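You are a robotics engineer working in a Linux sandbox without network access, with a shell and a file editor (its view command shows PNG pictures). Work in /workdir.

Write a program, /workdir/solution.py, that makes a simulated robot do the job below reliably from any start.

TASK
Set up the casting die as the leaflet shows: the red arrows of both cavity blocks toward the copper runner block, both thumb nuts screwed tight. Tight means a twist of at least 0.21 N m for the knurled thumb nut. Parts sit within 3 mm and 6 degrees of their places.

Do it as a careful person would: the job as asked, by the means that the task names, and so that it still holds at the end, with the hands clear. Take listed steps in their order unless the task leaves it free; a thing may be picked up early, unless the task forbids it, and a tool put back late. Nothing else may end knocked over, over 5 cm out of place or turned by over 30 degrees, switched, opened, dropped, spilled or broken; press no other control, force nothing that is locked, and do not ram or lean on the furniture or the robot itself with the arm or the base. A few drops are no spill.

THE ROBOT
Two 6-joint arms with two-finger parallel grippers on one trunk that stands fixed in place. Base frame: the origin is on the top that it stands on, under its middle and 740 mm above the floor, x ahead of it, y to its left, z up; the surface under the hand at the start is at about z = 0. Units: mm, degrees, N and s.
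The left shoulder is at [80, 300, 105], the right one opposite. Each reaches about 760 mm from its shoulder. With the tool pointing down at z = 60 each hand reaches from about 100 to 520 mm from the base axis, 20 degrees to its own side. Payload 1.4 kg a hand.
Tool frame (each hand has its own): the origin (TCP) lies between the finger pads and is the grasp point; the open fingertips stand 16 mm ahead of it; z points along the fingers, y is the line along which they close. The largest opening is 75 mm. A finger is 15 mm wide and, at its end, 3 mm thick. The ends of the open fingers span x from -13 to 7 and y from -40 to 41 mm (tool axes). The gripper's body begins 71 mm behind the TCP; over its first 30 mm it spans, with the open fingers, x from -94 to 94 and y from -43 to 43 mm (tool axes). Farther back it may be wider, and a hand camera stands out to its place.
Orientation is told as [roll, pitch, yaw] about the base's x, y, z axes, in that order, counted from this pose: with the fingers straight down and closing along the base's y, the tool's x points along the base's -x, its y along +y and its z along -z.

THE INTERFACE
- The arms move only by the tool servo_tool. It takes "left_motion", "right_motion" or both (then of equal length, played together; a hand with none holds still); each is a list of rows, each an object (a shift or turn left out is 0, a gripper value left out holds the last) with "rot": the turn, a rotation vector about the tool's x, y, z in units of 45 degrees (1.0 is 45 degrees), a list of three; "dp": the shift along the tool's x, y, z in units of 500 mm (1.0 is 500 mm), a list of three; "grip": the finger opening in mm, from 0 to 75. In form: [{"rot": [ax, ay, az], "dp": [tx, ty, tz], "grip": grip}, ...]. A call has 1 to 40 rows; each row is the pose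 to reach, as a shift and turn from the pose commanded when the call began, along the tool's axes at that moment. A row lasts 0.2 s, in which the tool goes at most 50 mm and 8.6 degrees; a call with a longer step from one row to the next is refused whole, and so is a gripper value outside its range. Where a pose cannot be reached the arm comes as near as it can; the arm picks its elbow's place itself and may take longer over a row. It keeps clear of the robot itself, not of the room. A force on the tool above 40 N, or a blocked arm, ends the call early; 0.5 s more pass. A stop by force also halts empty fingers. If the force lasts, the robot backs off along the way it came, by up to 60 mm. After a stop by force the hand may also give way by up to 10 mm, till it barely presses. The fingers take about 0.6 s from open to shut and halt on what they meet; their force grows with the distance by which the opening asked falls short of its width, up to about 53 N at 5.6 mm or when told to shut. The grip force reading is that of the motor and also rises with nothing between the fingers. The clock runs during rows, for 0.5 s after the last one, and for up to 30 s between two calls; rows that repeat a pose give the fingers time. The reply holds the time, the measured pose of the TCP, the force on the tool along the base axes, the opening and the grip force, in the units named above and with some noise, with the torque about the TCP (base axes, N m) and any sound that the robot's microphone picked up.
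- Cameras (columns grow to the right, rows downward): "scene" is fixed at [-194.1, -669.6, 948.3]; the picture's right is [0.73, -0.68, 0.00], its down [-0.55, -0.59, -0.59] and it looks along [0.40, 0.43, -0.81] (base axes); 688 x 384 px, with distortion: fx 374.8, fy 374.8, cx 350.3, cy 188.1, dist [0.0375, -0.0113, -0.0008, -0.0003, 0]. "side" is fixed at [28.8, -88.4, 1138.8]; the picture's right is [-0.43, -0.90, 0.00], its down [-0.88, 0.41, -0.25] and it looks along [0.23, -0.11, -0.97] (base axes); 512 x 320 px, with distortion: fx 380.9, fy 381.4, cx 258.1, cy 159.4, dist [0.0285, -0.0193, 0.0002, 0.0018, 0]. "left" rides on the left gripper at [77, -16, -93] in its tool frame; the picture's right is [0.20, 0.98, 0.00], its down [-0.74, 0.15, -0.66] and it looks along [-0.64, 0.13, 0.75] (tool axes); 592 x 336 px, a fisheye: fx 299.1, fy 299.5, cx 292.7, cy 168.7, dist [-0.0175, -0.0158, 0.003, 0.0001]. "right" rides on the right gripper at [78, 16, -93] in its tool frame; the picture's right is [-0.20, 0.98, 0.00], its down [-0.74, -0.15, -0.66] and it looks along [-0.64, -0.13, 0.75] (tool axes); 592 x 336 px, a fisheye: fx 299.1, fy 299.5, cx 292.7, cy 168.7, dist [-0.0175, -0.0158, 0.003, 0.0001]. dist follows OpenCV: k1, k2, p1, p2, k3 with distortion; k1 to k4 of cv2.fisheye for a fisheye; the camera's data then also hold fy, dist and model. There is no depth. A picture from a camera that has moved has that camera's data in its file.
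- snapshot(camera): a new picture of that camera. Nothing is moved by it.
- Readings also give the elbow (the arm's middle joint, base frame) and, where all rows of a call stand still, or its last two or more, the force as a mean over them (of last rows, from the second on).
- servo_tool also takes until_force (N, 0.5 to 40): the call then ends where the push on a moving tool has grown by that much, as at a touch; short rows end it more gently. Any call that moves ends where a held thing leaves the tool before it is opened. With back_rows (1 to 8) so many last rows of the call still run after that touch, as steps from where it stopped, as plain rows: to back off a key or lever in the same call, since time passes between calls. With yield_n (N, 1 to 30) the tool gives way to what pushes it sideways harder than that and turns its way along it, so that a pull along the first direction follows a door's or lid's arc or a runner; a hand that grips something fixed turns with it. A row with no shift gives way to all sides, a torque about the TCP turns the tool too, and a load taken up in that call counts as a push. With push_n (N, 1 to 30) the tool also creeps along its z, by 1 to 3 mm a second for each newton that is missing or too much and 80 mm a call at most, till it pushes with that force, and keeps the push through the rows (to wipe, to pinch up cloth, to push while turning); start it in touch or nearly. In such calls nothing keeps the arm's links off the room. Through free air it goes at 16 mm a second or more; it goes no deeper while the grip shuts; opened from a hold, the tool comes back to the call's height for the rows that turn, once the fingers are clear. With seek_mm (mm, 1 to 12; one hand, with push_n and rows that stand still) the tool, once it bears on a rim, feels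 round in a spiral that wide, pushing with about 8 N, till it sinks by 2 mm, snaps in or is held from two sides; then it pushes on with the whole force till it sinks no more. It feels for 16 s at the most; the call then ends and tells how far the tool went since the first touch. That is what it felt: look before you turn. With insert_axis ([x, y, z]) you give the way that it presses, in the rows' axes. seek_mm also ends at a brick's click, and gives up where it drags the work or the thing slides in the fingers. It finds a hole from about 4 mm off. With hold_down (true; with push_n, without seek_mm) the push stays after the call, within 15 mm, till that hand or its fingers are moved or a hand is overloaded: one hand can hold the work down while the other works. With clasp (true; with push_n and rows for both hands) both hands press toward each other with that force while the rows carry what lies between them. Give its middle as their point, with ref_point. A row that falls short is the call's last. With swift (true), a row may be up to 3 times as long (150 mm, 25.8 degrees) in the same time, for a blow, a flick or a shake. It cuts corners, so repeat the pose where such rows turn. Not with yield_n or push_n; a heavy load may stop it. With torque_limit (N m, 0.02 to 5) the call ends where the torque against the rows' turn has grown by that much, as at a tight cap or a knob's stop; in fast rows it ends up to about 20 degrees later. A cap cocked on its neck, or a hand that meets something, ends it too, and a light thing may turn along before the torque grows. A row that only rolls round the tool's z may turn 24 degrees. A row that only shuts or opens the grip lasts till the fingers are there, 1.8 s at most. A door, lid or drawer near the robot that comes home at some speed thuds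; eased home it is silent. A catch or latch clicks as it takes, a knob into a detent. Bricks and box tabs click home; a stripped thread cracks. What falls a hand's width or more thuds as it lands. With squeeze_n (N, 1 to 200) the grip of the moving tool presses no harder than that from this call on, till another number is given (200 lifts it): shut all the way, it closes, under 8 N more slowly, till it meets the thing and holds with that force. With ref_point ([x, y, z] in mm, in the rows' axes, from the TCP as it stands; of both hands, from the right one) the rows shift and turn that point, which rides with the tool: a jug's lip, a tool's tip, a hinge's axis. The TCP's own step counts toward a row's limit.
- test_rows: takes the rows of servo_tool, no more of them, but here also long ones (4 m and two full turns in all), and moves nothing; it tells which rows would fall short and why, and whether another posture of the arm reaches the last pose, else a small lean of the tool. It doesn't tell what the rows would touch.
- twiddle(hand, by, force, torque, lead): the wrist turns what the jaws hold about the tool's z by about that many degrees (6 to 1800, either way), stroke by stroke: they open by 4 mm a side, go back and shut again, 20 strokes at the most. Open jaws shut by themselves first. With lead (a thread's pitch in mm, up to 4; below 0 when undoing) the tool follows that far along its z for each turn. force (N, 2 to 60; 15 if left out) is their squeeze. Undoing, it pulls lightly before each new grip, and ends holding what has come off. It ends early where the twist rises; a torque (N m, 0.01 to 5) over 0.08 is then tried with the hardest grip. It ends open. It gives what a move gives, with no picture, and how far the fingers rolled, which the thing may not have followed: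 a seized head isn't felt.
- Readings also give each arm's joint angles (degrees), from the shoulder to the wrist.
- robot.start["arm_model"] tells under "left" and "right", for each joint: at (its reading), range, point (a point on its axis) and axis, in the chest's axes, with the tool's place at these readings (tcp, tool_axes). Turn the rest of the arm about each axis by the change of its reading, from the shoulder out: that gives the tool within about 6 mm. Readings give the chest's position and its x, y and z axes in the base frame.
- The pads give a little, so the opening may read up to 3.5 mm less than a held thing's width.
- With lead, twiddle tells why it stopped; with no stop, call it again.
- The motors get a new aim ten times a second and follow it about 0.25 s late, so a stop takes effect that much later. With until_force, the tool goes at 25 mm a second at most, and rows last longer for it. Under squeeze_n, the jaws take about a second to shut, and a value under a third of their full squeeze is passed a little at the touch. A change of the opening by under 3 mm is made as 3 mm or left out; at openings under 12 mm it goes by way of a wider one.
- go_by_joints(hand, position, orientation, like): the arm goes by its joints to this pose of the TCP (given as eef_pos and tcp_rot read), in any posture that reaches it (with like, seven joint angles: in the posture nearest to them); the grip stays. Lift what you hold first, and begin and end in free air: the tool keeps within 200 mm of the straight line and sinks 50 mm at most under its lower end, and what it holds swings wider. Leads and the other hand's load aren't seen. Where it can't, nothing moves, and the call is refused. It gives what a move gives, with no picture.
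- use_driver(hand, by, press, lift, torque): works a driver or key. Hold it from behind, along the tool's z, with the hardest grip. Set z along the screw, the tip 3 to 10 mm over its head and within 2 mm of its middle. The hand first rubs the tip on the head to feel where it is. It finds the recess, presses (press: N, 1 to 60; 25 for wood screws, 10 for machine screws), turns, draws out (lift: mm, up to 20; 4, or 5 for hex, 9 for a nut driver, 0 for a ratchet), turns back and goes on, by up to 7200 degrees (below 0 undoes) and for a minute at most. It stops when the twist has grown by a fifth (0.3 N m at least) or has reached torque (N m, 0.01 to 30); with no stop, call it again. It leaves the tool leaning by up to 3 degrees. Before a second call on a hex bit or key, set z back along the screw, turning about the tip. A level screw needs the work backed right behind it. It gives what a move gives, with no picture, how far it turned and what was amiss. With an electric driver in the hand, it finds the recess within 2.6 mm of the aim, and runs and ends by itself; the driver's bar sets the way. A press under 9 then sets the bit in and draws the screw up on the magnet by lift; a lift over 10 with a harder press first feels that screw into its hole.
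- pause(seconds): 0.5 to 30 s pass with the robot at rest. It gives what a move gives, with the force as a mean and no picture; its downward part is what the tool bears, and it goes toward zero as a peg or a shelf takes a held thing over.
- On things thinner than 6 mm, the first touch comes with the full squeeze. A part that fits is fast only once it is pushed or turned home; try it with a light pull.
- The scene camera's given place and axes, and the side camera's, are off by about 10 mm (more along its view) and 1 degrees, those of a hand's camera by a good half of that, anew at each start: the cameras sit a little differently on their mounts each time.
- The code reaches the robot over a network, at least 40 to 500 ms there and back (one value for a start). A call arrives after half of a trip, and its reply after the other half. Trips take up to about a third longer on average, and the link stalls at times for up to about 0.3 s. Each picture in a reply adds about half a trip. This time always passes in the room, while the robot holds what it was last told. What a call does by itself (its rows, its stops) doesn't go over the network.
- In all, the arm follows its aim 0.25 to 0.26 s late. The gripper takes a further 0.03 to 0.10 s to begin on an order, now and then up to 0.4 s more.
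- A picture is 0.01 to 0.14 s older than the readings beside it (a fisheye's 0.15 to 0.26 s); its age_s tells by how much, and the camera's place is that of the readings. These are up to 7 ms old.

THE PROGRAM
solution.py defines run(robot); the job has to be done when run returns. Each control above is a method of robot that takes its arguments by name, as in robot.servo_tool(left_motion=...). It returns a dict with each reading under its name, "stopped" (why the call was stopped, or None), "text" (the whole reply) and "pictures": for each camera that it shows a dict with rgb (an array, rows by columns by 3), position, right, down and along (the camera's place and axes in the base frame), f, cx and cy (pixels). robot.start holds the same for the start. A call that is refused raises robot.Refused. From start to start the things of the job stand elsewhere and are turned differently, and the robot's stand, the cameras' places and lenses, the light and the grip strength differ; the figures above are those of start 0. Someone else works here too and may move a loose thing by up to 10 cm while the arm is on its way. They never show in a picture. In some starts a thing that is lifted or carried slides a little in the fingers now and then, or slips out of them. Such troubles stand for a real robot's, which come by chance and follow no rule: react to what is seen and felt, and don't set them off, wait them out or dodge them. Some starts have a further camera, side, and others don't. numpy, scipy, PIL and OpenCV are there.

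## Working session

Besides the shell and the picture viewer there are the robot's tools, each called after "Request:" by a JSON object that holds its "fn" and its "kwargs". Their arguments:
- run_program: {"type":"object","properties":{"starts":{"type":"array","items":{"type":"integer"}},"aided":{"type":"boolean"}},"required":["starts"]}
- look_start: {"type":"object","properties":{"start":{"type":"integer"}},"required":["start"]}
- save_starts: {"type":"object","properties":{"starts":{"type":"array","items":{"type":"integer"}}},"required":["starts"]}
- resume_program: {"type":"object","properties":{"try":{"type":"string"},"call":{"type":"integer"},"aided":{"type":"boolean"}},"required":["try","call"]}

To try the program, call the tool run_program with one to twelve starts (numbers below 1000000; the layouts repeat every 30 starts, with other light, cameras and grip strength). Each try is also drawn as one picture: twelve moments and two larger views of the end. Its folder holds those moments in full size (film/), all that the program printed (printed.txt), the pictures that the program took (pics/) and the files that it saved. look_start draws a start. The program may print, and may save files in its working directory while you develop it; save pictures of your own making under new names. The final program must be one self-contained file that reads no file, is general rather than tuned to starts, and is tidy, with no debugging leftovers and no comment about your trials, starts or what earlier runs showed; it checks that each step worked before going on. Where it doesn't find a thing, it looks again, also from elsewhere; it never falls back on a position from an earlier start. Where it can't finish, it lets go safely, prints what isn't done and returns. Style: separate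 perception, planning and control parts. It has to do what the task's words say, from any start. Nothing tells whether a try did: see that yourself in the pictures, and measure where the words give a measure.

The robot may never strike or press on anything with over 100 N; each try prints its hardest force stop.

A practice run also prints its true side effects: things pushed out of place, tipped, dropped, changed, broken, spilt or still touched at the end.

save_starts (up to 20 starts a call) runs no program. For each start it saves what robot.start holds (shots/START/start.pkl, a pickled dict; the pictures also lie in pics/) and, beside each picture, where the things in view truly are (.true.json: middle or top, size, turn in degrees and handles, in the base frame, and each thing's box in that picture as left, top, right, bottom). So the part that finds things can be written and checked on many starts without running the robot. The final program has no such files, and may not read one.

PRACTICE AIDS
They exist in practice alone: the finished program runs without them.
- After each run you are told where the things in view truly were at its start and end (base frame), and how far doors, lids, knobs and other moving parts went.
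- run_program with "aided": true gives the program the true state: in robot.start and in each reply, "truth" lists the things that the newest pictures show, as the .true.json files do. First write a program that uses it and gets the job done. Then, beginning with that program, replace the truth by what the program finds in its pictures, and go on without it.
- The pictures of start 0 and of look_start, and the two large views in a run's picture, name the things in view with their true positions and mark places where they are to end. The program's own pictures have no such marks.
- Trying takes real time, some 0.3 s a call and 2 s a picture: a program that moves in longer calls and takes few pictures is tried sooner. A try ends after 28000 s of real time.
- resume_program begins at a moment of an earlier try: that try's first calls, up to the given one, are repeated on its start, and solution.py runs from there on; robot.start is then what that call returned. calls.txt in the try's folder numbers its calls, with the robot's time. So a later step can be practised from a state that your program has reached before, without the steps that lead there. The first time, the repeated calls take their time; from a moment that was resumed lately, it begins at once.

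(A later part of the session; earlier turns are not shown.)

```bash
cd /workdir && cat src/60_arm.py src/70_job.py
```

```text
# ======================================================================================
# Control: one arm
# ======================================================================================

DITHER = np.array([0.55, 1.25, -1.05, 0.7, 0.9, 0.85])
DROOP = np.array([0.0, 0.22, 0.15, 0, 0, 0])
STIFFNESS = np.array([80, 80, 80, 10, 10, 10]) * RAD    # N m a degree
JOINT_FRICTION_TORQUE = 0.06                            # what the reading shows of it in a roll, N m
FULL_SQUEEZE = 200
DOWN = np.array([0.0, 0.0, -1.0])


class Arm:
    """Plays joint paths through servo_tool and keeps track of what was commanded.

    `aim` is the last command and `goal` the readings that it was meant to bring about. They differ
    by how far the joints give way to the load's `weight`, to a `push`, and by their `droop`.
    """

    def __init__(self, robot, side):
        self.robot, self.side = robot, side
        self.chain = Chain(robot.start, side)
        self.read(robot.start)
        self.aim, self.goal, self.droop = self.joints.copy(), self.joints.copy(), DROOP.copy()
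        self.push = np.zeros(3)
        self.bear(0.0)

    def call(self, control, **arguments):
        try:
            self.read(getattr(self.robot, control)(**arguments))
        except self.robot.Refused as refusal:
            self.goal = self.joints.copy()
            raise Trouble(f"a move of the {self.side} arm was refused: {refusal}") from refusal

    def read(self, reply):
        """Takes in a reply. The joint angles and the tool's pose are rounded, so both are used."""
        joints = np.array(reply[f"{self.side}_joint angles"])[MOVING_JOINTS]
        self.reading = shift(*reply[f"{self.side}_eef_pos"])
        self.reading[:3, :3] = Rotation.from_euler("xyz", reply[f"{self.side}_tcp_rot"], degrees=True).as_matrix()
        self.reading = self.reading @ TOOL_DOWN
        pose, twists = self.chain.forward(joints)
        weights = np.array([0.5, 0.5, 0.5, 1, 1, 1])
        design = np.vstack([adjoint(inverse(pose)) @ twists * weights[:, None], np.eye(6)])
        misfit = np.concatenate([to_twist(inverse(pose) @ self.reading) * weights, np.zeros(6)])
        self.joints = joints + np.linalg.lstsq(design, misfit, rcond=None)[0]
        self.gap, self.squeeze = reply[f"{self.side}_finger_gap"], reply[f"{self.side}_finger_force"]
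        self.force, self.torque = reply[f"{self.side}_contact_force"], reply[f"{self.side}_ft_torque"]
        self.reply = reply

    @property
    def posture(self):
        """The joint angles, and how far each trails its command."""
        return self.joints.copy(), self.goal - self.joints

    def bear(self, weight, point=(0, 0, 0)):
        """Tells about what the load weighs, and where its foot is in the tool's frame."""
        self.weight, self.weight_doubt, self.point = weight, (0.3 * weight) ** 2, point

    def give(self, joints, force):
        """How far the joints give way to a force on the load."""
        pose, twists = self.chain.forward(joints)
        moments = twists[:3] / RAD + np.cross(twists[3:].T, apply(pose, self.point)).T
        return force @ moments / 1000 / STIFFNESS

    def command_for(self, joints, push):
        return joints - self.droop + self.give(joints, push - self.weight * DOWN)

    def learn(self):
        """Puts what the arm lacks after coming to rest in free air down to its load and its droop."""
        lack, pattern = self.joints - self.goal, self.give(self.joints, DOWN)
        gain = pattern / (0.25 * FRICTION_LAG) ** 2
        self.weight_doubt /= 1 + self.weight_doubt * gain @ pattern
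        more = self.weight_doubt * gain @ lack
        self.weight += more
        self.droop += 0.2 * (lack - more * pattern)

    def jump(self, joints):
        """Goes by go_by_joints, after which the commanded pose is known again."""
        target = self.chain.pose(joints)
        angles = Rotation.from_matrix((target @ TOOL_DOWN)[:3, :3]).as_euler("xyz", degrees=True)
        self.call("go_by_joints", hand=self.side, position=target[:3, 3].tolist(), orientation=angles.tolist(),
                  like=np.insert(joints, 2, 0.0).tolist())
        self.aim, self.goal = np.array(joints), np.array(joints)

    def rows(self, path, grip=None):
        start, twists = inverse(self.chain.pose(self.aim)), [np.zeros(6)]
        for joints in path:
            twist = to_twist(start @ self.chain.pose(joints))
            if length(twist[3:] - twists[-1][3:]) > 180:
                twist[3:] *= 1 - 360 / length(twist[3:])
            twists.append(twist)
        extra = {} if grip is None else {"grip": float(np.clip(grip, 0, OPEN))}
        return [{"dp": (twist[:3] / 500).tolist(), "rot": (twist[3:] / 45).tolist(), **extra} for twist in twists[1:]]

    def hampering(self, joints, gap):
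        """The robot keeps clear of itself. The cost of that at a posture: 0, some if it cuts the tremor, or inf."""
        if joints[2] < 122 and length(self.chain.pose(joints)[:2, 3]) > 170:
            return 0.0
        high = raised(joints, 1)
        path = [*np.linspace(self.aim, high, 12)[1:], *np.linspace(high, joints, 10)[1:], joints + 2.3 * DITHER, joints - 2.3 * DITHER]
        text = self.robot.test_rows(**{f"{self.side}_motion": self.rows(path, gap)})["text"]
        short = [int(row) for rows in re.findall(r"short: row ([\d, ]+)", text) for row in re.findall(r"\d+", rows)]
        return np.inf if len(path) - 2 in short else 4.0 * (max(short, default=0) > len(path) - 2)

    def play(self, path, grip=None, **options):
        """Commands these postures, one a row; returns whether all of them were played."""
        for first in range(0, len(path), 40):
            piece = path[first:first + 40]
            self.call("servo_tool", **{f"{self.side}_motion": self.rows(piece, grip)}, **options)
            if self.reply["stopped"]:
                self.aim, self.goal = self.joints.copy(), self.joints.copy()
                return False
            self.aim = np.array(piece[-1])
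        return True

    def travel(self, corners, grip=None, push=(0, 0, 0), stride=30):
        """Goes briskly by these postures; each joint is led by as much as its friction holds it back."""
        path, self.push = [], np.array(push, float)
        for corner in corners:
            lead = np.clip((corner - self.goal) / 0.5, -1, 1) * FRICTION_LAG * 0.9
            path += [self.command_for(joints, self.push) + lead for joints in self.chain.steps(self.goal, corner, stride)]
            self.goal = np.array(corner)
        return self.play(path + path[-1:] * 4, grip)

    def creep(self, corners, stride=2.5, shake=1.7, fading=12, push=(0, 0, 0), stay=0, grip=None, **options):
        """Goes slowly by these postures while a small tremor, which fades at the end, undoes the friction.

        Meanwhile the push changes to `push`; then the tremor goes on for `stay` rows.
        """
        path = []
        for corner in corners:
            path += list(self.chain.steps(self.goal, corner, stride))
            self.goal = np.array(corner)
        path += [self.goal] * max(int(length(self.push - push) / 1.5) + 1 - len(path), 0)
        path = [self.command_for(*row) for row in zip(path, np.linspace(self.push, push, len(path) + 1)[1:])]
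        sizes = np.concatenate([np.full(len(path) + stay, shake), np.linspace(shake, 0.6, fading), [0] * (1 + 2 * (0 < fading < 8))])
        path += path[-1:] * (len(sizes) - len(path))
        self.push = np.array(push, float)
        return self.play(path + np.outer(sizes * (-1) ** np.arange(len(sizes)), DITHER), grip, **options)

    def grip(self, opening, squeeze=FULL_SQUEEZE):
        return self.play([self.aim] * 2, opening, squeeze_n=squeeze)
# ======================================================================================
# The job
# ======================================================================================

MOST_TROUBLES = 7


class Job:
    def __init__(self, robot):
        arms = {side: Arm(robot, side) for side in SIDES}
        first = robot.start["pictures"]
        mounts = {side: inverse(arm.reading) @ camera_pose(first[side]) for side, arm in arms.items()}
        self.world = World({side: arm.chain for side, arm in arms.items()}, mounts)
        eyes, bench = Eyes(self.world), Bench()
        self.hands = {side: Hand(arm, self.world, eyes, bench) for side, arm in arms.items()}
        self.scout = Scout(self.hands, self.world, eyes, bench)
        self.planner = Planner(self.world, bench, self.scout.parked)
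        self.steps = leaflet()
        self.nuts = {}
        for side, arm in arms.items():
            eyes.find_fingers(Picture(first[side], side, (arm.joints, np.zeros(6)), arm.gap))

    def do(self):
        self.scout.survey()
        self.work()

    def work(self):
        for seats in self.steps:
            self.persist(self.fill, seats)
        first, second = self.steps[-1]
        for seat, action in ((second, Screwing.snug), (first, Screwing.snug), (first, Screwing.tighten),
                             (second, Screwing.tighten), (first, Screwing.tighten)):
            self.persist(self.screw, seat, action)

    def persist(self, action, *arguments):
        """Does a step; after a trouble it puts things in order and goes on."""
        trouble = None
        for _ in range(MOST_TROUBLES):
            try:
                if trouble:
                    self.recover(trouble)
                return action(*arguments)
            except Trouble as caught:
                print(f"Trouble: {caught}")
                trouble = caught
        raise trouble

    def recover(self, trouble):
        if trouble.lost in self.world.bodies:
            self.world.lose(trouble.lost)
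        self.free_hands()
        if trouble.lost:
            self.scout.search(trouble.lost.kind, trouble.lost.origin[:3, 3])

    def free_hands(self):
        """Draws the hands up out of the work and sets down what they hold."""
        for side, hand in self.hands.items():
            hand.back_off()
            if hand.load:
                self.scout.hand(side).put_down(self.planner.set_down(hand.load, side))

    def loose(self, kind):
        """The bodies of a kind that are not fitted yet; they are looked for if there are none."""
        for _ in range(2):
            bodies = [body for body in self.world.of_kind(kind) if not body.fitted]
            if bodies:
                return bodies
            self.scout.search(kind)
        raise Trouble(f"no {kind.name} is found")

    def fill(self, seats):
        """Fills the seats of one step of the leaflet."""
        self.loose(BOLSTER)
        for _ in range(8):
            free = [seat for seat in seats if not seat.body]
            if not free:
                return
            move = self.plan(self.loose(free[0].kind), free)
            try:
                self.carry_out(move, seats)
            except Trouble as trouble:
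                for joints in move.postures if not trouble.lost else ():
                    self.planner.note(move.side, joints, 2.0)
                raise
        raise Trouble(f"the {seats[0].kind.name} doesn't get to its place")

    def plan(self, bodies, seats):
        """The next move that the robot's own guard lets pass."""
        for _ in range(60):
            move, hampered = self.planner.next_move(bodies, seats), False
            for joints in move.postures:
                if not self.planner.noted(move.side, joints):
                    cost = self.scout.hand(move.side).arm.hampering(joints, move.opening)
                    self.planner.note(move.side, joints, cost)
                    hampered |= cost > 0
            if not hampered:
                return move
        raise Trouble(f"the arms can't get at the {bodies[0].kind.name}")

    def carry_out(self, move, seats):
        hand = self.scout.hand(move.side)
        hand.take(move)
        for seat in seats:
            if seat.body is move.body:
                seat.body, move.body.fitted = None, False
        if not move.seat:
            return hand.put_down(move)
        fitting = Fitting(hand, move)
        fitting.insert()
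        if move.body.kind is NUT:
            fitting.let_go()
            self.nuts[move.seat] = Screwing(hand, move.seat)
            self.persist(self.screw, move.seat, Screwing.run_down)
        elif not fitting.leave():
            self.confirm(move.seat)

    def confirm(self, seat):
        """Looks at a seat from other sides; a part that isn't seen there counts as lost."""
        body = seat.body
        verdicts = [picture.shown[body] for picture in self.scout.look_round(self.world.pose(body)[:3, 3]) if body in picture.shown]
        if verdicts and not any(verdicts):
            seat.body = None
            raise Trouble(f"the {body.kind.name} isn't in its seat", body)

    def screw(self, seat, action):
        screwing = self.nuts[seat]
        if not screwing.at_nut:
            for other in self.nuts.values():
                other.leave()
            self.scout.hand(screwing.hand.side)
            screwing.reach()
        action(screwing)

    def undone(self):
        left = [f"{seat.kind.name} not in place" for seats in self.steps for seat in seats if not seat.body]
        tight = sum(screwing.twist >= TIGHT for screwing in self.nuts.values())
        return left + ["thumb nut not tight"] * (NUT.count - tight)

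    def withdraw(self):
        self.free_hands()
        for side in SIDES:
            self.scout.park(side)


def run(robot):
    job = Job(robot)
    for action in (job.do, job.withdraw):
        try:
            action()
        except Trouble as trouble:
            print(f"Stopped: {trouble}")
    print("Not done: " + ", ".join(job.undone()) if job.undone() else "The die is set up.")
```

```bash
cd /workdir && cat src/00_head.py src/10_geometry.py src/20_chain.py src/62_hand.py src/64_fitting.py
```

```text
"""Sets up the casting die as the leaflet shows, with two soft-jointed arms and their hand cameras.

The file has these parts:
  geometry    poses and twists
  models      the shapes of the parts and of the hand, the arm's kinematics
  perception  finding things in pictures; one filter that holds their places and the arms' errors
  planning    grasps, free paths and places to put a part down
  control     moving the arms in spite of their friction, gripping, fitting and screwing
  job         the leaflet's steps, each one checked

Units are mm, degrees and N. Poses are 4 x 4 matrices; a twist is a shift and a rotation vector.
"""
import itertools
import re
from dataclasses import dataclass, replace
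from functools import cached_property, lru_cache

import cv2
import numpy as np
from scipy.spatial import ConvexHull
from scipy.spatial.distance import cdist
from scipy.spatial.transform import Rotation


class Trouble(Exception):
    """A step did not go as planned; `lost` is a body whose place is no longer known."""

    def __init__(self, message, lost=None):
        super().__init__(message)
        self.lost = lost
# ======================================================================================
# Geometry
# ======================================================================================

RAD = np.pi / 180
TOOL_DOWN = np.diag([-1.0, 1.0, -1.0, 1.0])


def shift(x=0.0, y=0.0, z=0.0):
    pose = np.eye(4)
    pose[:3, 3] = x, y, z
    return pose


def turn(x=0.0, y=0.0, z=0.0):
    pose = np.eye(4)
    pose[:3, :3] = cv2.Rodrigues(np.array([x, y, z], float) * RAD)[0]
    return pose


def flat(x, y, yaw, z=0.0):
    return shift(x, y, z) @ turn(z=yaw)


def from_twist(twist):
    pose = turn(*twist[3:])
    pose[:3, 3] = twist[:3]
    return pose


def to_twist(pose):
    return np.concatenate([pose[:3, 3], Rotation.from_matrix(pose[:3, :3]).as_rotvec(degrees=True)])


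def from_axes(position, axes):
    pose = shift(*position)
    pose[:3, :3] = Rotation.from_matrix(np.array(axes, float).T).as_matrix()
    return pose


def inverse(pose):
    result = np.eye(4)
    result[:3, :3] = pose[:3, :3].T
    result[:3, 3] = -pose[:3, :3].T @ pose[:3, 3]
    return result


def apply(pose, points):
    return np.asarray(points, float) @ pose[:3, :3].T + pose[:3, 3]


def skew(v):
    return np.array([[0, -v[2], v[1]], [v[2], 0, -v[0]], [-v[1], v[0], 0]])


def adjoint(pose):
    """The matrix that tells a twist given in the frame `pose` in that frame's parent."""
    result = np.zeros((6, 6))
    result[:3, :3] = result[3:, 3:] = pose[:3, :3]
    result[:3, 3:] = skew(pose[:3, 3]) @ pose[:3, :3] * RAD
    return result


def yaw_of(pose):
    return np.arctan2(pose[1, 0], pose[0, 0]) / RAD


def tilt_of(pose):
    return np.arccos(np.clip(pose[2, 2], -1, 1)) / RAD


def wrap(angle, period=360.0):
    return (angle + period / 2) % period - period / 2


def length(vector):
    return float(np.linalg.norm(vector))


def heading(angle):
    return np.array([np.cos(angle * RAD), np.sin(angle * RAD)])


def tool_attitude(yaw, pitch):
    """The tool pointing down, then tipped about its closing line; below 0 it points ahead."""
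    return turn(z=yaw) @ turn(y=pitch) @ TOOL_DOWN
# ======================================================================================
# Models: the arm
# ======================================================================================

MOVING_JOINTS = [0, 1, 3, 4, 5, 6]


class Chain:
    """An arm's nominal kinematics."""

    def __init__(self, start, side):
        model = start["arm_model"][side]
        chest = np.array([0.0, 0.0, start["chest position"][2]])
        self.rest = np.array(model["at"])[MOVING_JOINTS]
        self.limits = np.array(model["range"])[MOVING_JOINTS]
        self.points = np.array(model["point"])[MOVING_JOINTS] + chest
        axes = np.array(model["axis"])[MOVING_JOINTS]
        self.axes = axes / np.linalg.norm(axes, axis=1, keepdims=True)
        self.tool = from_axes(model["tcp"] + chest, model["tool_axes"])
        self.foot = np.append(self.points[0, :2], 0.0)
        self.screws = np.hstack([np.cross(self.points, self.axes), self.axes])
        self.generators = np.zeros((6, 4, 4))
        for generator, screw in zip(self.generators, self.screws):
            generator[:3, :3], generator[:3, 3] = skew(screw[3:]), screw[:3]
        self.squares = self.generators @ self.generators

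    def links(self, joints):
        """How far each link is displaced from where it is at the rest angles."""
        angles = ((joints - self.rest) * RAD)[:, None, None]
        steps = np.eye(4) + np.sin(angles) * self.generators + (1 - np.cos(angles)) * self.squares
        return np.array(list(itertools.accumulate(steps, np.matmul)))

    def pose(self, joints):
        return self.links(joints)[-1] @ self.tool

    def forward(self, joints):
        """The tool's pose, and the twist that a degree of each joint gives it (base frame)."""
        links = self.links(joints)
        axes = np.einsum("jab,jb->ja", links[:, :3, :3], self.axes)
        x, y, z = (np.einsum("jab,jb->ja", links[:, :3, :3], self.points) + links[:, :3, 3]).T
        u, v, w = axes.T
        moments = np.array([y * w - z * v, z * u - x * w, x * v - y * u])
        return links[-1] @ self.tool, np.vstack([moments * RAD, axes.T])

    def spine(self, joints):
        """Points along the links from the shoulder to the wrist."""
        links = self.links(joints)
        knots = (np.einsum("jab,jb->ja", links[:, :3, :3], self.points) + links[:, :3, 3])[1:]
        return np.vstack([np.linspace(a, b, count) for a, b, count in zip(knots, knots[1:], (7, 7, 3, 2))])

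    def slack(self, joints):
        """How far the joints are from their limits."""
        return min((joints - self.limits[:, 0]).min(), (self.limits[:, 1] - joints).min())

    def bearing(self, point):
        return np.arctan2(point[1] - self.foot[1], point[0] - self.foot[0]) / RAD

    def radius(self, point):
        return length(point[:2] - self.foot[:2])

    def guess(self, target):
        bearing = self.bearing(target[:3, 3])
        roll = wrap(yaw_of(target @ turn(z=90)) - 90 - bearing)
        reach = self.radius(target[:3, 3]) - 250
        return np.array([bearing * self.axes[0, 2], 10 + reach / 5, 105 - reach / 4, 65, 90, roll * self.axes[5, 2]])

    def solve(self, target, seed=None, forward=None, margin=4.0):
        """The joint angles that bring the tool to `target`, or None."""
        joints = self.guess(target) if seed is None else np.array(seed, float)
        weights = np.array([1, 1, 1, 3, 3, 3.0])
        for _ in range(25):
            pose, twists = (forward or self.forward)(joints)
            error = to_twist(inverse(pose) @ target) * weights
            if np.abs(error).max() < 0.01:
                return joints if self.slack(joints) > margin else None
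            jacobian = adjoint(inverse(pose)) @ twists * weights[:, None]
            step = np.linalg.solve(jacobian.T @ jacobian + 0.002 * np.eye(6), jacobian.T @ error)
            joints = joints + step * min(1.0, 30 / np.abs(step).max())
        return None

    def steps(self, start, end, stride=36.0):
        """The straight way between two postures, in steps of at most `stride` and a sixth of that in degrees."""
        poses = [self.pose(joints) for joints in np.linspace(start, end, 5)]
        twists = np.array([to_twist(inverse(a) @ b) for a, b in zip(poses, poses[1:])])
        pace = 4 * max(np.linalg.norm(twists[:, :3], axis=1).max(), 6 * np.linalg.norm(twists[:, 3:], axis=1).max())
        return np.linspace(start, end, 2 + int(pace / stride))[1:]

    def polar(self, bearing, radius, height, roll=0.0, pitch=0.0):
        """A tool pose told from the arm's foot."""
        return shift(*(self.foot[:2] + radius * heading(bearing)), height) @ tool_attitude(bearing + roll, pitch)
# ======================================================================================
# Control: one hand
# ======================================================================================

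NUDGED = np.array([1.5, 1.5, 0.05, 0.05, 0.05, 1.5])
IN_HAND = np.array([1.2, 0.3, 1.2, 0.7, 2.5, 0.7])
IN_SEAT = np.array([0.5, 0.5, 0.25, 0.3, 0.3, 0.5])


class Hand:
    """An arm with its camera: it looks, takes parts and puts them down."""

    def __init__(self, arm, world, eyes, bench):
        self.arm, self.side, self.world, self.eyes, self.bench = arm, arm.side, world, eyes, bench
        self.load, self.held_gap = None, 0.0

    def sync(self):
        self.world.set_posture(self.side, *self.arm.posture)

    def picture(self):
        data = self.arm.robot.snapshot(camera=self.side)["pictures"][self.side]
        picture = Picture(data, self.side, self.arm.posture, self.arm.gap)
        self.eyes.enter(picture)
        return picture

    def look(self, *bodies):
        """Takes a picture and follows these bodies in it, and those round them."""
        self.last = self.picture()
        eye = self.world.camera(self.side)[0][:3, 3]
        others = [body for body in self.world.bodies
                  if body not in bodies and length(self.world.pose(body)[:3, 3] - eye) < 260 + body.kind.size[0] / 2]
        self.last.shown = self.eyes.follow(self.last, [*others, *bodies])
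        return self.last.shown

    def make_sure_of(self, body):
        if not self.look(body).get(body) and not body.fitted:
            raise Trouble(f"the {body.kind.name} isn't where it was", body)

    def posture_for(self, tool, near=True):
        joints = self.world.solve(self.side, tool, self.arm.goal if near else None, margin=1.0)
        if joints is None:
            raise Trouble(f"the {self.side} arm can't reach a pose")
        return joints

    def holding(self, pose):
        """The tool's pose at which the load is at this pose."""
        return pose @ inverse(self.world.pose(self.load)) @ self.world.pose(self.side)

    @property
    def carried(self):
        """The load's shape and its pose in the hand, or None."""
        return self.load and (self.load.kind.shape, inverse(self.holding(np.eye(4))))

    def check(self, finished):
        self.sync()
        if self.load and self.arm.gap < self.held_gap - 4:
            body, self.load = self.load, None
            self.arm.bear(0.0)
            raise Trouble(f"the {body.kind.name} slipped out of the hand", body)
        if not finished:
            raise Trouble(f"the {self.side} arm was stopped: {self.arm.reply['stopped']}")

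    def fly(self, joints, opening=None):
        """Goes to a posture by a free way."""
        gap = max(self.arm.gap, opening or 0)
        corners = Space(self.world, self.bench, self.side).route(self.arm.goal, joints, gap, self.carried)
        if corners is None:
            raise Trouble(f"there is no free way for the {self.side} arm")
        self.check(self.arm.travel(corners, opening))

    def ease(self, *tools, **manner):
        """Goes slowly through these poses of the tool, in straight lines."""
        corners, start = [], self.world.true_forward(self.side, self.arm.goal)[0]
        for tool in tools:
            twist = to_twist(inverse(start) @ tool)
            count = 1 + int(max(length(twist[:3]) / 15, length(twist[3:]) / 2.5))
            corners += [self.posture_for(start @ from_twist(twist * (k + 1) / count)) for k in range(count)]
            start = tool
        self.check(self.arm.creep(corners, **manner))

    def settle(self, *tools, stride=3.0):
        """Like `ease`, for a pose in free air; what the arm then lacks tells how much it droops."""
        self.ease(*tools, stride=stride, shake=1.9, fading=18)
        self.arm.learn()

    def take(self, move):
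        """Grips the move's body and lifts it."""
        world, body = self.world, move.body

        def above(height):
            return shift(z=height) @ world.pose(body) @ move.grasp

        self.fly(self.posture_for(above(lift_for(body)), near=False), move.opening)
        world.shake(body, IN_SEAT if body.fitted else NUDGED)
        self.make_sure_of(body)
        self.settle(above(body.kind.size[2] - body.kind.grip_height + body.kind.bite + 9), stride=4)
        self.make_sure_of(body)
        for _ in range(3):
            self.settle(above(0))
            self.look(body)
            miss = to_twist(inverse(above(0)) @ world.pose(self.side))
            if np.all(np.abs(miss[:3]) < (1.2, 2.0, 1.5)):
                break
        if np.any(np.abs(miss[:3]) > (3.5, 4.5, 3.5)):
            raise Trouble(f"the {self.side} hand doesn't get to the {body.kind.name}")
        self.check(self.arm.grip(0))
        if not -4.5 < self.arm.gap - move.width < 2:
            raise Trouble(f"the fingers closed to {self.arm.gap} mm on the {body.kind.name}")
        lifted = above(lift_for(body))
        tool = world.pose(self.side)
        world.put(body, tool @ from_twist(-miss * (1, 0, 1, 0, 1, 0)) @ inverse(move.grasp), self.side, IN_HAND, tool)
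        self.load, self.held_gap = body, self.arm.gap
        self.arm.bear(body.kind.weight, inverse(move.grasp)[:3, 3])
        self.ease(lifted, stride=3, fading=2)

    def see_load(self, *others):
        """Looks where the load is in the hand; it may have slid."""
        if not self.look(self.load, *others).get(self.load, True):
            raise Trouble(f"the {self.load.kind.name} isn't seen in the hand")

    def release(self, parent, pose, deviation):
        """Takes all strain off the load, lets go of it where it stands and draws back."""
        body, self.load = self.load, None
        self.arm.bear(0.0)
        self.arm.goal = self.arm.joints.copy()
        self.check(self.arm.creep([], shake=1.4, fading=5))
        self.check(self.arm.grip(self.arm.gap + 10))
        self.world.put(body, pose, parent, deviation)

    def back_off(self):
        """After a trouble: eases an empty grip and rises straight up till the hand is in free air."""
        self.sync()
        if np.abs(self.arm.joints - self.arm.goal).max() > 2.5:
            self.arm.goal = self.arm.joints.copy()
        if not self.load and self.arm.squeeze > 3:
            self.arm.grip(self.arm.gap + 11)
        space = Space(self.world, self.bench, self.side)
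        start = self.world.pose(self.side)
        for height in range(0, 100, 10):
            joints = self.world.solve(self.side, shift(z=height) @ start, self.arm.goal, margin=1.0)
            if joints is None:
                height -= 10
                break
            if min(space.room(joints, self.arm.gap, self.carried)) > 16:
                break
        if height > 0:
            self.ease(shift(z=height) @ start, stride=3, fading=2)

    def put_down(self, move):
        """Sets the load on the bench."""
        body, goal = self.load, move.goal @ move.spin
        self.fly(self.posture_for(self.holding(shift(z=lift_for(body)) @ goal), near=False))
        self.see_load()
        self.ease(self.holding(goal), push=2 * DOWN, fading=0, stay=2)
        off = (self.world.pose(body) - goal)[:2, 3]
        self.release(None, shift(*off) @ move.goal, ON_BENCH * (0.3, 0.3, 1, 1, 1, 0.5))
        self.ease(shift(z=lift_for(body)) @ self.world.pose(self.side), stride=4, fading=2)
        self.look(body)
# ======================================================================================
# Control: fitting a part into the die
# ======================================================================================


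class Fitting:
    """Brings the part that a hand holds into its seat."""

    def __init__(self, hand, move):
        self.hand, self.world, self.body, self.seat, self.spin = hand, hand.world, move.body, move.seat, move.spin
        self.die = self.world.of_kind(BOLSTER)[0]

    @property
    def frame(self):
        return self.world.pose(self.die) @ self.seat.pose

    def tool_for(self, pose):
        return self.hand.holding(self.frame @ pose @ self.spin)

    def offset(self):
        """The twist by which the part is off its seat."""
        return to_twist(inverse(self.frame) @ self.world.pose(self.body) @ inverse(self.spin))

    def hover_for(self, stages):
        first = stages[0]
        x = self.seat.lane[-1][0] or first.place[0]
        return Stage((x, first.place[1], self.seat.lane[-1][2]), first.lean).pose

    def ways(self):
        """The variants of the seat's stages that the arm can play, the roomiest first."""
        hand, rated = self.hand, []
        space = Space(self.world, hand.bench, hand.side)
        for variant in self.seat.variants:
            for share in (1.0, 0.6, 0.0):
                stages = [stage.mapped(variant, share) for stage in self.seat.stages]
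                postures = [self.world.solve(hand.side, self.tool_for(pose), hand.arm.goal, margin=3.5)
                            for pose in (self.hover_for(stages), stages[0].pose)]
                if all(joints is not None for joints in postures):
                    room = min(*space.room(postures[1], hand.arm.gap), 8)
                    if room > 1 or not share:
                        rated.append((30 * share + room + min(hand.arm.chain.slack(postures[0]), 15) / 3, stages))
                        break
        return [stages for _, stages in sorted(rated, key=lambda pair: -pair[0])[:4]]

    def approach(self):
        hand = self.hand
        hand.fly(hand.posture_for(self.tool_for(shift(*self.seat.lane[0])), near=False))
        hand.see_load(self.die)
        hand.settle(*(self.tool_for(shift(*point)) for point in self.seat.lane[:-1]), stride=4)

    def attempt(self, stages):
        """One try at the fit; returns whether the part went in."""
        hand, hover = self.hand, self.hover_for(stages)
        hand.ease(self.tool_for(shift(*self.seat.lane[-1])), stride=3, fading=0)
        for _ in range(3):
            hand.settle(self.tool_for(hover))
            hand.see_load(self.die)
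            if np.all(np.abs(self.offset() - to_twist(hover))[:3] < (1.2, 1.2, 2.5)):
                break
        for stage in stages:
            hand.ease(self.tool_for(stage.pose), push=self.frame[:3, :3] @ stage.push, stay=stage.stay, stride=2,
                      fading=2 * (stage is stages[-1]))
            if stage is stages[-1]:
                hand.see_load(self.die)
            if self.offset()[2] > stage.ceiling:
                return False
        return length(self.offset()[:2]) < 3

    def insert(self):
        self.approach()
        for stages in itertools.islice(itertools.cycle(self.ways()), 6):
            if self.attempt(stages):
                return
        raise Trouble(f"the {self.body.kind.name} doesn't go in")

    def let_go(self):
        """Lets go of the part, which from now on counts as a piece of the die."""
        height = self.offset()[2] if self.body.kind is NUT else 0.0
        self.hand.release(self.die, self.frame @ shift(z=height) @ self.spin, IN_SEAT)
        self.seat.body, self.body.fitted = self.body, True

    def leave(self):
        """Lets go and draws back; returns whether the part is seen in its place."""
        hand, out = self.hand, self.tool_for(shift(z=self.seat.lane[0][2]))
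        self.let_go()
        hand.ease(out, stride=4, fading=2)
        return hand.look(self.body).get(self.body, True)
```

```bash
cd /workdir && cat src/50_space.py src/52_planner.py src/68_scout.py
```

```text
# ======================================================================================
# Planning: free space
# ======================================================================================

ROOMY = 25.0
LINK_RADIUS = 42.0
HIGH_POSTURE = np.array([0.0, -5, 85, 80, 90, 0])


def raised(joints, share):
    return joints + (HIGH_POSTURE - joints) * share * np.array([0, 1, 1, 1, 1, 0])


def distance_between(shape, pose, other, other_pose):
    relative = inverse(other_pose) @ pose
    return min(other.nearest(apply(relative, shape.probes), ROOMY), shape.nearest(apply(inverse(relative), other.probes), ROOMY))


class Space:
    """What stands in one arm's way at the moment."""

    def __init__(self, world, bench, side, without=None, parked=None):
        """The body `without` is left out; with `parked`, the other arm is taken to be in its posture there."""
        self.world, self.bench, self.side, self.chain = world, bench, side, world.chains[side]
        self.things = [(body.kind.shape, world.pose(body))
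                       for body in world.bodies if body.parent != side and body is not without]
        other = opposite(side)
        posture = parked[other] if parked else world.postures[other][0]
        self.things.append((hand_shape(OPEN), world.true_forward(other, posture)[0]))
        self.other_spine = world.chains[other].spine(posture)
        self.middles = np.array([apply(pose, np.mean(shape.bounds, axis=0)) for shape, pose in self.things])
        self.radii = np.array([length(np.ptp(shape.bounds, axis=0)) / 2 for shape, _ in self.things])

    def room_of(self, shape, pose):
        """How far a shape is from everything but the bench's top."""
        points = apply(pose, shape.probes)
        room = min(self.world.trunk.nearest(points, ROOMY), self.bench.room(points),
                   cdist(points[::3], self.other_spine).min() - LINK_RADIUS)
        for index in np.flatnonzero(cdist(self.middles, points[::3]).min(axis=1) < self.radii + ROOMY):
            room = min(room, distance_between(shape, pose, *self.things[index]))
        return room

    def room(self, joints, gap, load=None):
        """The room round the arm, its hand and its load (a shape and its pose in the hand), and the room below them."""
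        tool = self.world.true_forward(self.side, joints)[0]
        spine, hand = self.chain.spine(joints), hand_shape(2 * round(gap / 2))
        flanks = (spine[2:, None] + LINK_RADIUS * np.array([[1, 0, 0], [0, 1, 0], [0, -1, 0], [0, 0, -1]])).reshape(-1, 3)
        room = min(self.bench.room(flanks), cdist(spine, self.other_spine).min() - 2 * LINK_RADIUS,
                   np.hypot(*spine[:, :2].T).min() - 50 - LINK_RADIUS + 15)
        below = np.inf
        for shape, pose in [(hand, tool)] + ([(load[0], tool @ load[1])] if load else []):
            room = min(room, self.room_of(shape, pose),
                       shape.nearest(apply(inverse(pose), spine[:7]), 2 * LINK_RADIUS) - LINK_RADIUS + 12)
            below = min(below, apply(pose, shape.corners)[:, 2].min())
        return room, below

    def room_along(self, corners, gap, load, enough):
        """The least room on the straight ways between postures; near both ends less is needed."""
        path = np.vstack([corners[:1]] + [self.chain.steps(a, b, 22) for a, b in zip(corners, corners[1:])])
        places = np.array([self.chain.pose(joints)[:3, 3] for joints in path])
        turned = np.minimum(np.abs(path - path[0]).max(axis=1), np.abs(path - path[-1]).max(axis=1))
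        away = np.maximum(cdist(places, places[[0, -1]]).min(axis=1), turned)
        least = ROOMY
        for index in np.random.default_rng(0).permutation(np.arange(1, len(path) - 1)):
            least = min(least, min(self.room(path[index], gap, load)) + max(0, 16 - away[index] / 3))
            if least < enough:
                break
        return least

    def route(self, start, end, gap, load=None):
        """Postures that lead from one to another in free air, the lowest way first; None if there is none."""
        best_room, best = -np.inf, []

        def detours():
            yield []
            for shares in sorted(itertools.product((0.12, 0.3, 0.6, 1.0), repeat=2), key=sum):
                yield [raised(start, shares[0]), raised(end, shares[1])]
            random = np.random.default_rng(0)
            for count in range(500):
                first, along, last = random.random(3)
                corners = np.array([raised(start, first), raised(start + (end - start) * along, 1), raised(end, last)])
                if count > 60 and count % 3 and len(best) == 3:
                    corners = best
                sizes = random.choice((0, 0.3, 1), (3, 1)) * (15, 15, 15, 10, 5, 40)
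                yield np.clip(corners + random.normal(size=(3, 6)) * sizes, *(self.chain.limits + (6, -6)).T)

        for detour in detours():
            if len(detour) == 3 and len(best) < 3 and best_room <= 3:
                best_room = -np.inf
            room = self.room_along([start, *detour, end], gap, load, best_room)
            if room > best_room:
                best_room, best = room, detour
            if best_room > 18 or (best_room > 12 and len(detour) > 2):
                break
        return [*best, end] if best_room > 3 else None
# ======================================================================================
# Planning: grasps and moves
# ======================================================================================

PITCHES = (0, -10, 10, -20, 20, -30, 30, -37, 37, -42)
STEEP_PITCHES = (-46, 46, -53, 53, -60, 60, -75, 75, -90, 90)


@dataclass
class Move:
    """A body's way to a goal in one grip."""
    body: Body
    side: str
    grasp: np.ndarray            # the tool's pose in the body's frame
    goal: np.ndarray
    spin: np.ndarray             # the turn at the goal that makes no difference to the body's looks
    opening: float
    seat: Seat
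    cost: float = 0.0
    strain: float = 0.0          # the part of the cost that falls at the goal
    postures: tuple = ()         # the arm's, at both ends

    @property
    def width(self):
        return width_across(self.body.kind, self.grasp)


def width_across(kind, grasp):
    return float(np.abs(grasp[:2, 1]) @ kind.size[:2]) if not kind.round else kind.size[0]


def grasp_of(kind, closing, pitch):
    """The tool's pose in a body's frame. A pitched hand holds it higher, by as much as the fingertips' corners dip."""
    dip = heading(abs(pitch)) @ (kind.bite, 6.7) - kind.bite if pitch in PITCHES else 0.0
    return shift(z=kind.grip_height + max(dip - 0.5, 0)) @ tool_attitude(closing, pitch) @ shift(z=kind.bite - FINGERTIP)


def lift_for(body):
    return 42.0 if body.kind is PILLAR else 32.0


def cheapest(moves):
    return min(filter(None, moves), key=lambda move: move.cost, default=None)


class Planner:
    """Chooses the arm and the grasp for each part, and free places where a part can change hands."""

    def __init__(self, world, bench, parked):
        self.world, self.bench, self.parked = world, bench, parked
        self.notes = {side: [] for side in SIDES}

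    def note(self, side, joints, cost):
        """Keeps what has been learnt about a posture, as a further cost."""
        self.notes[side].append((joints, cost))

    def noted(self, side, joints):
        return [cost for other, cost in self.notes[side] if np.abs(other - joints).max() < 3.5]

    def effort(self, space, tools, gap):
        """What it costs to bring the hand through these poses, or inf, and the posture at the first one."""
        postures = []
        for tool in tools:
            postures.append(self.world.solve(space.side, tool, postures[-1] if postures else None, margin=4.5))
            if postures[-1] is None:
                return np.inf, None
        cramp = 0.0
        for joints in (postures[0], postures[-1]):
            room, below = space.room(joints, gap)
            if min(room, below) < 1.5:
                return np.inf, None
            cramp = max(cramp, 12 / room + max(0, 5 - below) / 2 + max(0, 12 - space.chain.slack(joints)) ** 2 / 30)
        joints, tool = postures[0], tools[0]
        reach = space.chain.radius(tool[:3, 3]) / 200 + max(0, 72 - joints[2]) / 12 + max(0, joints[2] - 125) / 8
        slant = (180 - tilt_of(tool)) / 24 + abs(tool[2, 1]) * 30 + abs(joints[5]) / 200
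        return cramp + reach + slant + sum(self.noted(space.side, joints)), joints

    def best_turn(self, space, kind, poses, grasp, gap):
        """Of the grasps that look alike, the cheapest for a body that goes through these poses: cost, posture, grasp."""
        grasps = [spin @ grasp for spin in kind.equivalents(np.eye(4))]
        options = [(*self.effort(space, [pose @ grasp for pose in poses], gap), grasp) for grasp in grasps
                   if abs((poses[0] @ grasp)[2, 1]) < 0.2 and (poses[0] @ grasp)[2, 2] < -0.6]
        return min(options, key=lambda option: option[0], default=(np.inf, None, None))

    def direct(self, body, pose, goal, seat=None, pitches=PITCHES):
        """The best move that takes a body from a pose to a goal in one grip, or None."""
        kind, best, lift = body.kind, None, shift(z=lift_for(body))
        if max(tilt_of(pose), tilt_of(goal)) > 20:
            pitches = PITCHES + STEEP_PITCHES
        elif seat and kind is NUT:
            pitches = (0,)
        way_in = [goal] + ([goal @ shift(*point) for point in seat.lane[::-1]] if seat else [lift @ goal])
        closings = kind.closings
        if not seat and not kind.round and kind.size[0] < OPEN - 5:
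            closings = np.arange(0, kind.period, 90)
        for side in sorted(SIDES, key=lambda side: self.world.chains[side].radius(pose[:3, 3])):
            space = Space(self.world, self.bench, side, body, self.parked)
            for spare, pitch, closing in itertools.product((20, 11), pitches, closings):
                cost = (spare < 20) + 3 * (closing not in kind.closings)
                slant = sum(abs(abs(pitch) - tilt_of(end)) for end in (pose, goal)) / 24
                bound = best.cost if best else np.inf
                if cost + slant + 3 > bound:
                    continue
                grasp = grasp_of(kind, closing, pitch)
                width = width_across(kind, grasp)
                opening = min(width + spare, OPEN)
                taking, start, take = self.best_turn(space, kind, [pose, lift @ pose], grasp, opening)
                if cost + taking + 1.5 < bound:
                    strain, end, leave = self.best_turn(space, kind, way_in, grasp, width + 10)
                    if cost + taking + strain < bound:
                        best = Move(body, side, take, goal, leave @ inverse(take), opening, seat, cost + taking + strain,
                                    strain, (start, end))
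        return best

    def free_places(self, body, toward, count=14):
        """Places on the bare bench with room round them, those near a point first."""
        reach = length(body.kind.size[:2]) / 2
        places = self.bench.bare(reach + 15)[:, :2]
        others = np.vstack([apply(self.world.pose(other), other.kind.shape.probes)
                            for other in self.world.bodies if other is not body] + [self.world.trunk.probes])
        places = places[places[:, 0] > 60]
        room = cdist(places, others[:, :2]).min(axis=1) - reach
        places, room = places[room > 18], room[room > 18]
        chosen = []
        for index in np.argsort(np.linalg.norm(places - toward[:2], axis=1) - 4 * np.minimum(room, 45)):
            if len(chosen) < count and all(length(places[index] - other) > 45 for other in chosen):
                chosen.append(places[index])
        return chosen

    def relay(self, body, goal, seat, most_strain):
        """A move to a free place from which the body can be taken to its seat, or None."""
        kind, pose = body.kind, self.world.pose(body)
        for place in self.free_places(body, np.array([230.0, (pose[1, 3] + 2 * goal[1, 3]) / 3])):
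            moves = []
            for yaw in [0] if kind.round else np.arange(0, kind.period, 45):
                first = self.direct(body, pose, flat(*place, yaw))
                second = first and self.direct(body, first.goal, goal, seat, PITCHES[:3])
                if second and second.strain < most_strain:
                    moves.append(replace(first, cost=first.cost + second.cost))
            if moves:
                return cheapest(moves)
        return None

    def aside(self, body):
        """A move that stands a body upright on a free place near it, or None."""
        pose = self.world.pose(body)
        for place in self.free_places(body, np.array([280.0, pose[1, 3]]), 8):
            move = length(place - pose[:2, 3]) > 40 and self.direct(body, pose, flat(*place, yaw_of(pose)))
            if move and move.strain < 9:
                return move
        return None

    def half_up(self, body):
        """A move that lays a toppled body aslant, turned so that it can be stood up from there; or None."""
        kind, pose = body.kind, self.world.pose(body)
        for place in self.free_places(body, np.array([280.0, pose[1, 3]]), 8):
            moves = []
            for yaw in range(0, 360, 45):
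                first = self.direct(body, pose, kind.resting(kind.rests[-1], *place, yaw))
                second = first and self.direct(body, first.goal, flat(*place, 0))
                if second:
                    moves.append(replace(first, cost=first.cost + second.cost))
            if moves:
                return cheapest(moves)
        return None

    def set_down(self, body, side):
        """A move that sets a held body on a free place."""
        kind, tool = body.kind, self.world.pose(side)
        grasp = inverse(self.world.pose(body)) @ tool
        space, lift = Space(self.world, self.bench, side, body, self.parked), shift(z=lift_for(body))
        for rest in kind.rests:
            for place in self.free_places(body, tool[:3, 3], 40):
                stops = [kind.resting(rest, *place, yaw) for yaw in range(0, 360, 30)]
                spins = kind.equivalents(np.eye(4)) if any(rest) else [np.eye(4)]
                options = [(self.effort(space, [stop @ spin @ grasp, lift @ stop @ spin @ grasp], width_across(kind, grasp) + 10)[0],
                            stop, spin) for stop in stops for spin in spins if abs((stop @ spin @ grasp)[2, 1]) < 0.3]
                cost, stop, spin = min(options, key=lambda option: option[0], default=(np.inf, None, None))
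                if cost < 12:
                    return Move(body, side, grasp, stop, spin, OPEN, None)
        raise Trouble(f"there is no place to set the {kind.name} down")

    def neighbours(self, body, within):
        """The loose bodies near a body, the nearest first."""
        gaps = {other: cdist(*(apply(self.world.pose(each), each.kind.shape.probes) for each in (body, other))).min()
                for other in self.world.bodies if other is not body and other.kind in LOOSE and not other.fitted}
        return sorted((other for other in gaps if gaps[other] < within), key=gaps.get)

    def riders(self, plate):
        """The bodies that stand on the plate."""
        return [body for body in self.neighbours(plate, 25)
                if apply(self.world.pose(body), body.kind.shape.corners)[:, 2].min() > PLATE.size[2] / 2]

    def toward(self, body, goal, seat, direct):
        """The next move of a body toward a seat: the direct one, unless the arm would work under needless strain."""
        if tilt_of(self.world.pose(body)) > 20:
            return self.aside(body) or self.half_up(body)
        if body.kind is PLATE and self.riders(body):
            return self.aside(self.riders(body)[0])
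        if body.kind is PILLAR:
            seated = (self.direct(other, self.world.pose(other), goal, seat) for other in self.world.of_kind(PILLAR) if other.fitted)
            return direct or cheapest(seated) or self.relay(body, goal, seat, np.inf)
        easiest = direct and self.direct(body, goal, goal, seat)
        if direct and (not easiest or direct.strain < easiest.strain + 3):
            return direct
        return self.relay(body, goal, seat, direct.strain - 2 if direct else np.inf) or direct

    def next_move(self, bodies, seats):
        """The next move toward filling one of these seats with one of these bodies."""
        goals = {seat: self.world.pose(self.world.of_kind(BOLSTER)[0]) @ seat.pose for seat in seats}
        direct = {(body, seat): tilt_of(self.world.pose(body)) < 20 and self.direct(body, self.world.pose(body), goals[seat], seat)
                  for body, seat in itertools.product(bodies, seats)}

        def cost(pair):
            return direct[pair].cost if direct[pair] else 22 + length((self.world.pose(pair[0]) - goals[pair[1]])[:3, 3]) / 100

        pairs = min((list(zip(bodies, order)) for order in itertools.permutations(seats, len(bodies))),
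                    key=lambda pairs: sum(map(cost, pairs)))
        for body, seat in sorted(direct, key=lambda pair: (pair not in pairs, cost(pair))):
            move = self.toward(body, goals[seat], seat, direct[body, seat])
            if move:
                return move
        for neighbour in itertools.chain(*(self.neighbours(body, 45) for body in bodies)):
            move = self.aside(neighbour)
            if move:
                return move
        raise Trouble(f"no way is found to take the {bodies[0].kind.name} to its place")
# ======================================================================================
# Control: looking round
# ======================================================================================

# Poses to look from, the inner ones first: bearing (outward), radius, height, roll (outward), pitch.
VIEWS = [(-10, 220, 150, 0, 0), (-30, 330, 190, 0, -15), (-30, 200, 145, -60, 0), (-70, 200, 145, -40, 0),
         (0, 200, 145, -110, 0), (0, 200, 145, -60, 0), (0, 200, 145, 110, 0), (15, 200, 145, 60, 0),
         (35, 330, 190, 0, -15), (60, 290, 145, -110, 0), (90, 290, 145, -110, 0), (60, 330, 190, 0, -15),
         (75, 200, 145, 60, 0)]
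MORE_VIEWS = [(bearing, radius, 135, roll, pitch) for bearing in (-55, -20, 15, 50, 85)
              for radius, roll, pitch in ((240, 30, 0), (420, -20, -20))]
PARKINGS = [(bearing, 170, 150, 0, 0) for bearing in (45, 30, 15, 0)]


class Scout:
    """Moves the hands' cameras about to find things, and keeps the idle arm out of the way."""

    def __init__(self, hands, world, eyes, bench):
        self.hands, self.world, self.eyes, self.bench = hands, world, eyes, bench
        self.parked = {side: self.posture(side, PARKINGS[-1]) for side in SIDES}

    def posture(self, side, view):
        bearing, radius, height, roll, pitch = view
        chain, outward = self.world.chains[side], 1 if side == "left" else -1
        return chain.solve(chain.polar(bearing * outward, radius, height, roll * outward, pitch))

    def park(self, side):
        if np.abs(self.hands[side].arm.goal - self.parked[side]).max() > 1:
            self.hands[side].fly(self.parked[side])

    def hand(self, side):
        """A hand to work with, once the other one is parked."""
        self.park(opposite(side))
        return self.hands[side]

    def survey(self):
        """Looks over the whole bench with both hands, keeping to where the bench has been seen to reach."""
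        pictures = []
        for side, hand in self.hands.items():
            hand.arm.jump(self.parked[side])
            hand.sync()
        for side, hand in self.hands.items():
            for view in VIEWS:
                joints = self.posture(side, view)
                if Space(self.world, self.bench, side).room_along([hand.arm.goal, joints, joints], OPEN, None, 15) > 15:
                    hand.check(hand.arm.travel([joints]))
                    pictures.append(hand.picture())
                    self.bench.take(pictures[-1], self.world)
            self.park(side)
        self.read(pictures)
        self.bench.forget()
        for picture in pictures:
            self.eyes.enter(picture)
            self.eyes.follow(picture, self.world.bodies)
            self.bench.take(picture, self.world)
        self.bench.find_clutter(self.world)
        self.sync()
        for side in SIDES:
            postures = [self.posture(side, view) for view in PARKINGS]
            space = Space(self.world, self.bench, side)
            self.parked[side] = max(postures, key=lambda joints: space.room(joints, OPEN)[0])

    def sync(self):
        for hand in self.hands.values():
            hand.sync()

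    def read(self, pictures):
        """Finds in these pictures what is missing."""
        self.eyes.take_landmarks(pictures, self.world.missing(LANDMARKS))
        self.eyes.take_loose(pictures, self.world.missing(LOOSE))
        self.eyes.take_pillars(pictures)
        self.sync()

    def visit(self, side, postures):
        """The pictures from those of these postures that can be reached."""
        pictures, hand = [], self.hand(side)
        for joints in postures:
            space = Space(self.world, self.bench, side)
            if joints is not None and min(space.room(joints, OPEN)) > 15 and space.route(hand.arm.goal, joints, OPEN):
                hand.fly(joints, OPEN)
                hand.look()
                pictures.append(hand.last)
        return pictures

    def look_round(self, point):
        """Pictures of a place from three sides."""
        side = min(SIDES, key=lambda side: abs(self.world.chains[side].radius(point) - 280))
        chain, postures = self.world.chains[side], []
        space = Space(self.world, self.bench, side, parked=self.parked)
        for roll in (-75, 0, 75):
            options = [chain.solve(chain.polar(chain.bearing(point), max(chain.radius(point) - back, 170), height, roll * share, pitch))
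                       for back, height, share, pitch in itertools.product((0, 70, 150), (115, 150), (1, 0.4), (0, -20))]
            postures.append(next((joints for joints in options if joints is not None and min(space.room(joints, OPEN)) > 15), None))
        return self.visit(side, postures)

    def search(self, kind, near=None):
        """Looks for the missing things of a kind: round a place first, and then all over the bench."""
        if near is not None:
            self.read(self.look_round(near))
        for views in (VIEWS, MORE_VIEWS):
            for side in sorted(SIDES, key=lambda side: 0 if near is None else self.world.chains[side].radius(near)):
                if self.world.missing([kind]):
                    self.read(self.visit(side, [self.posture(side, view) for view in views]))
```

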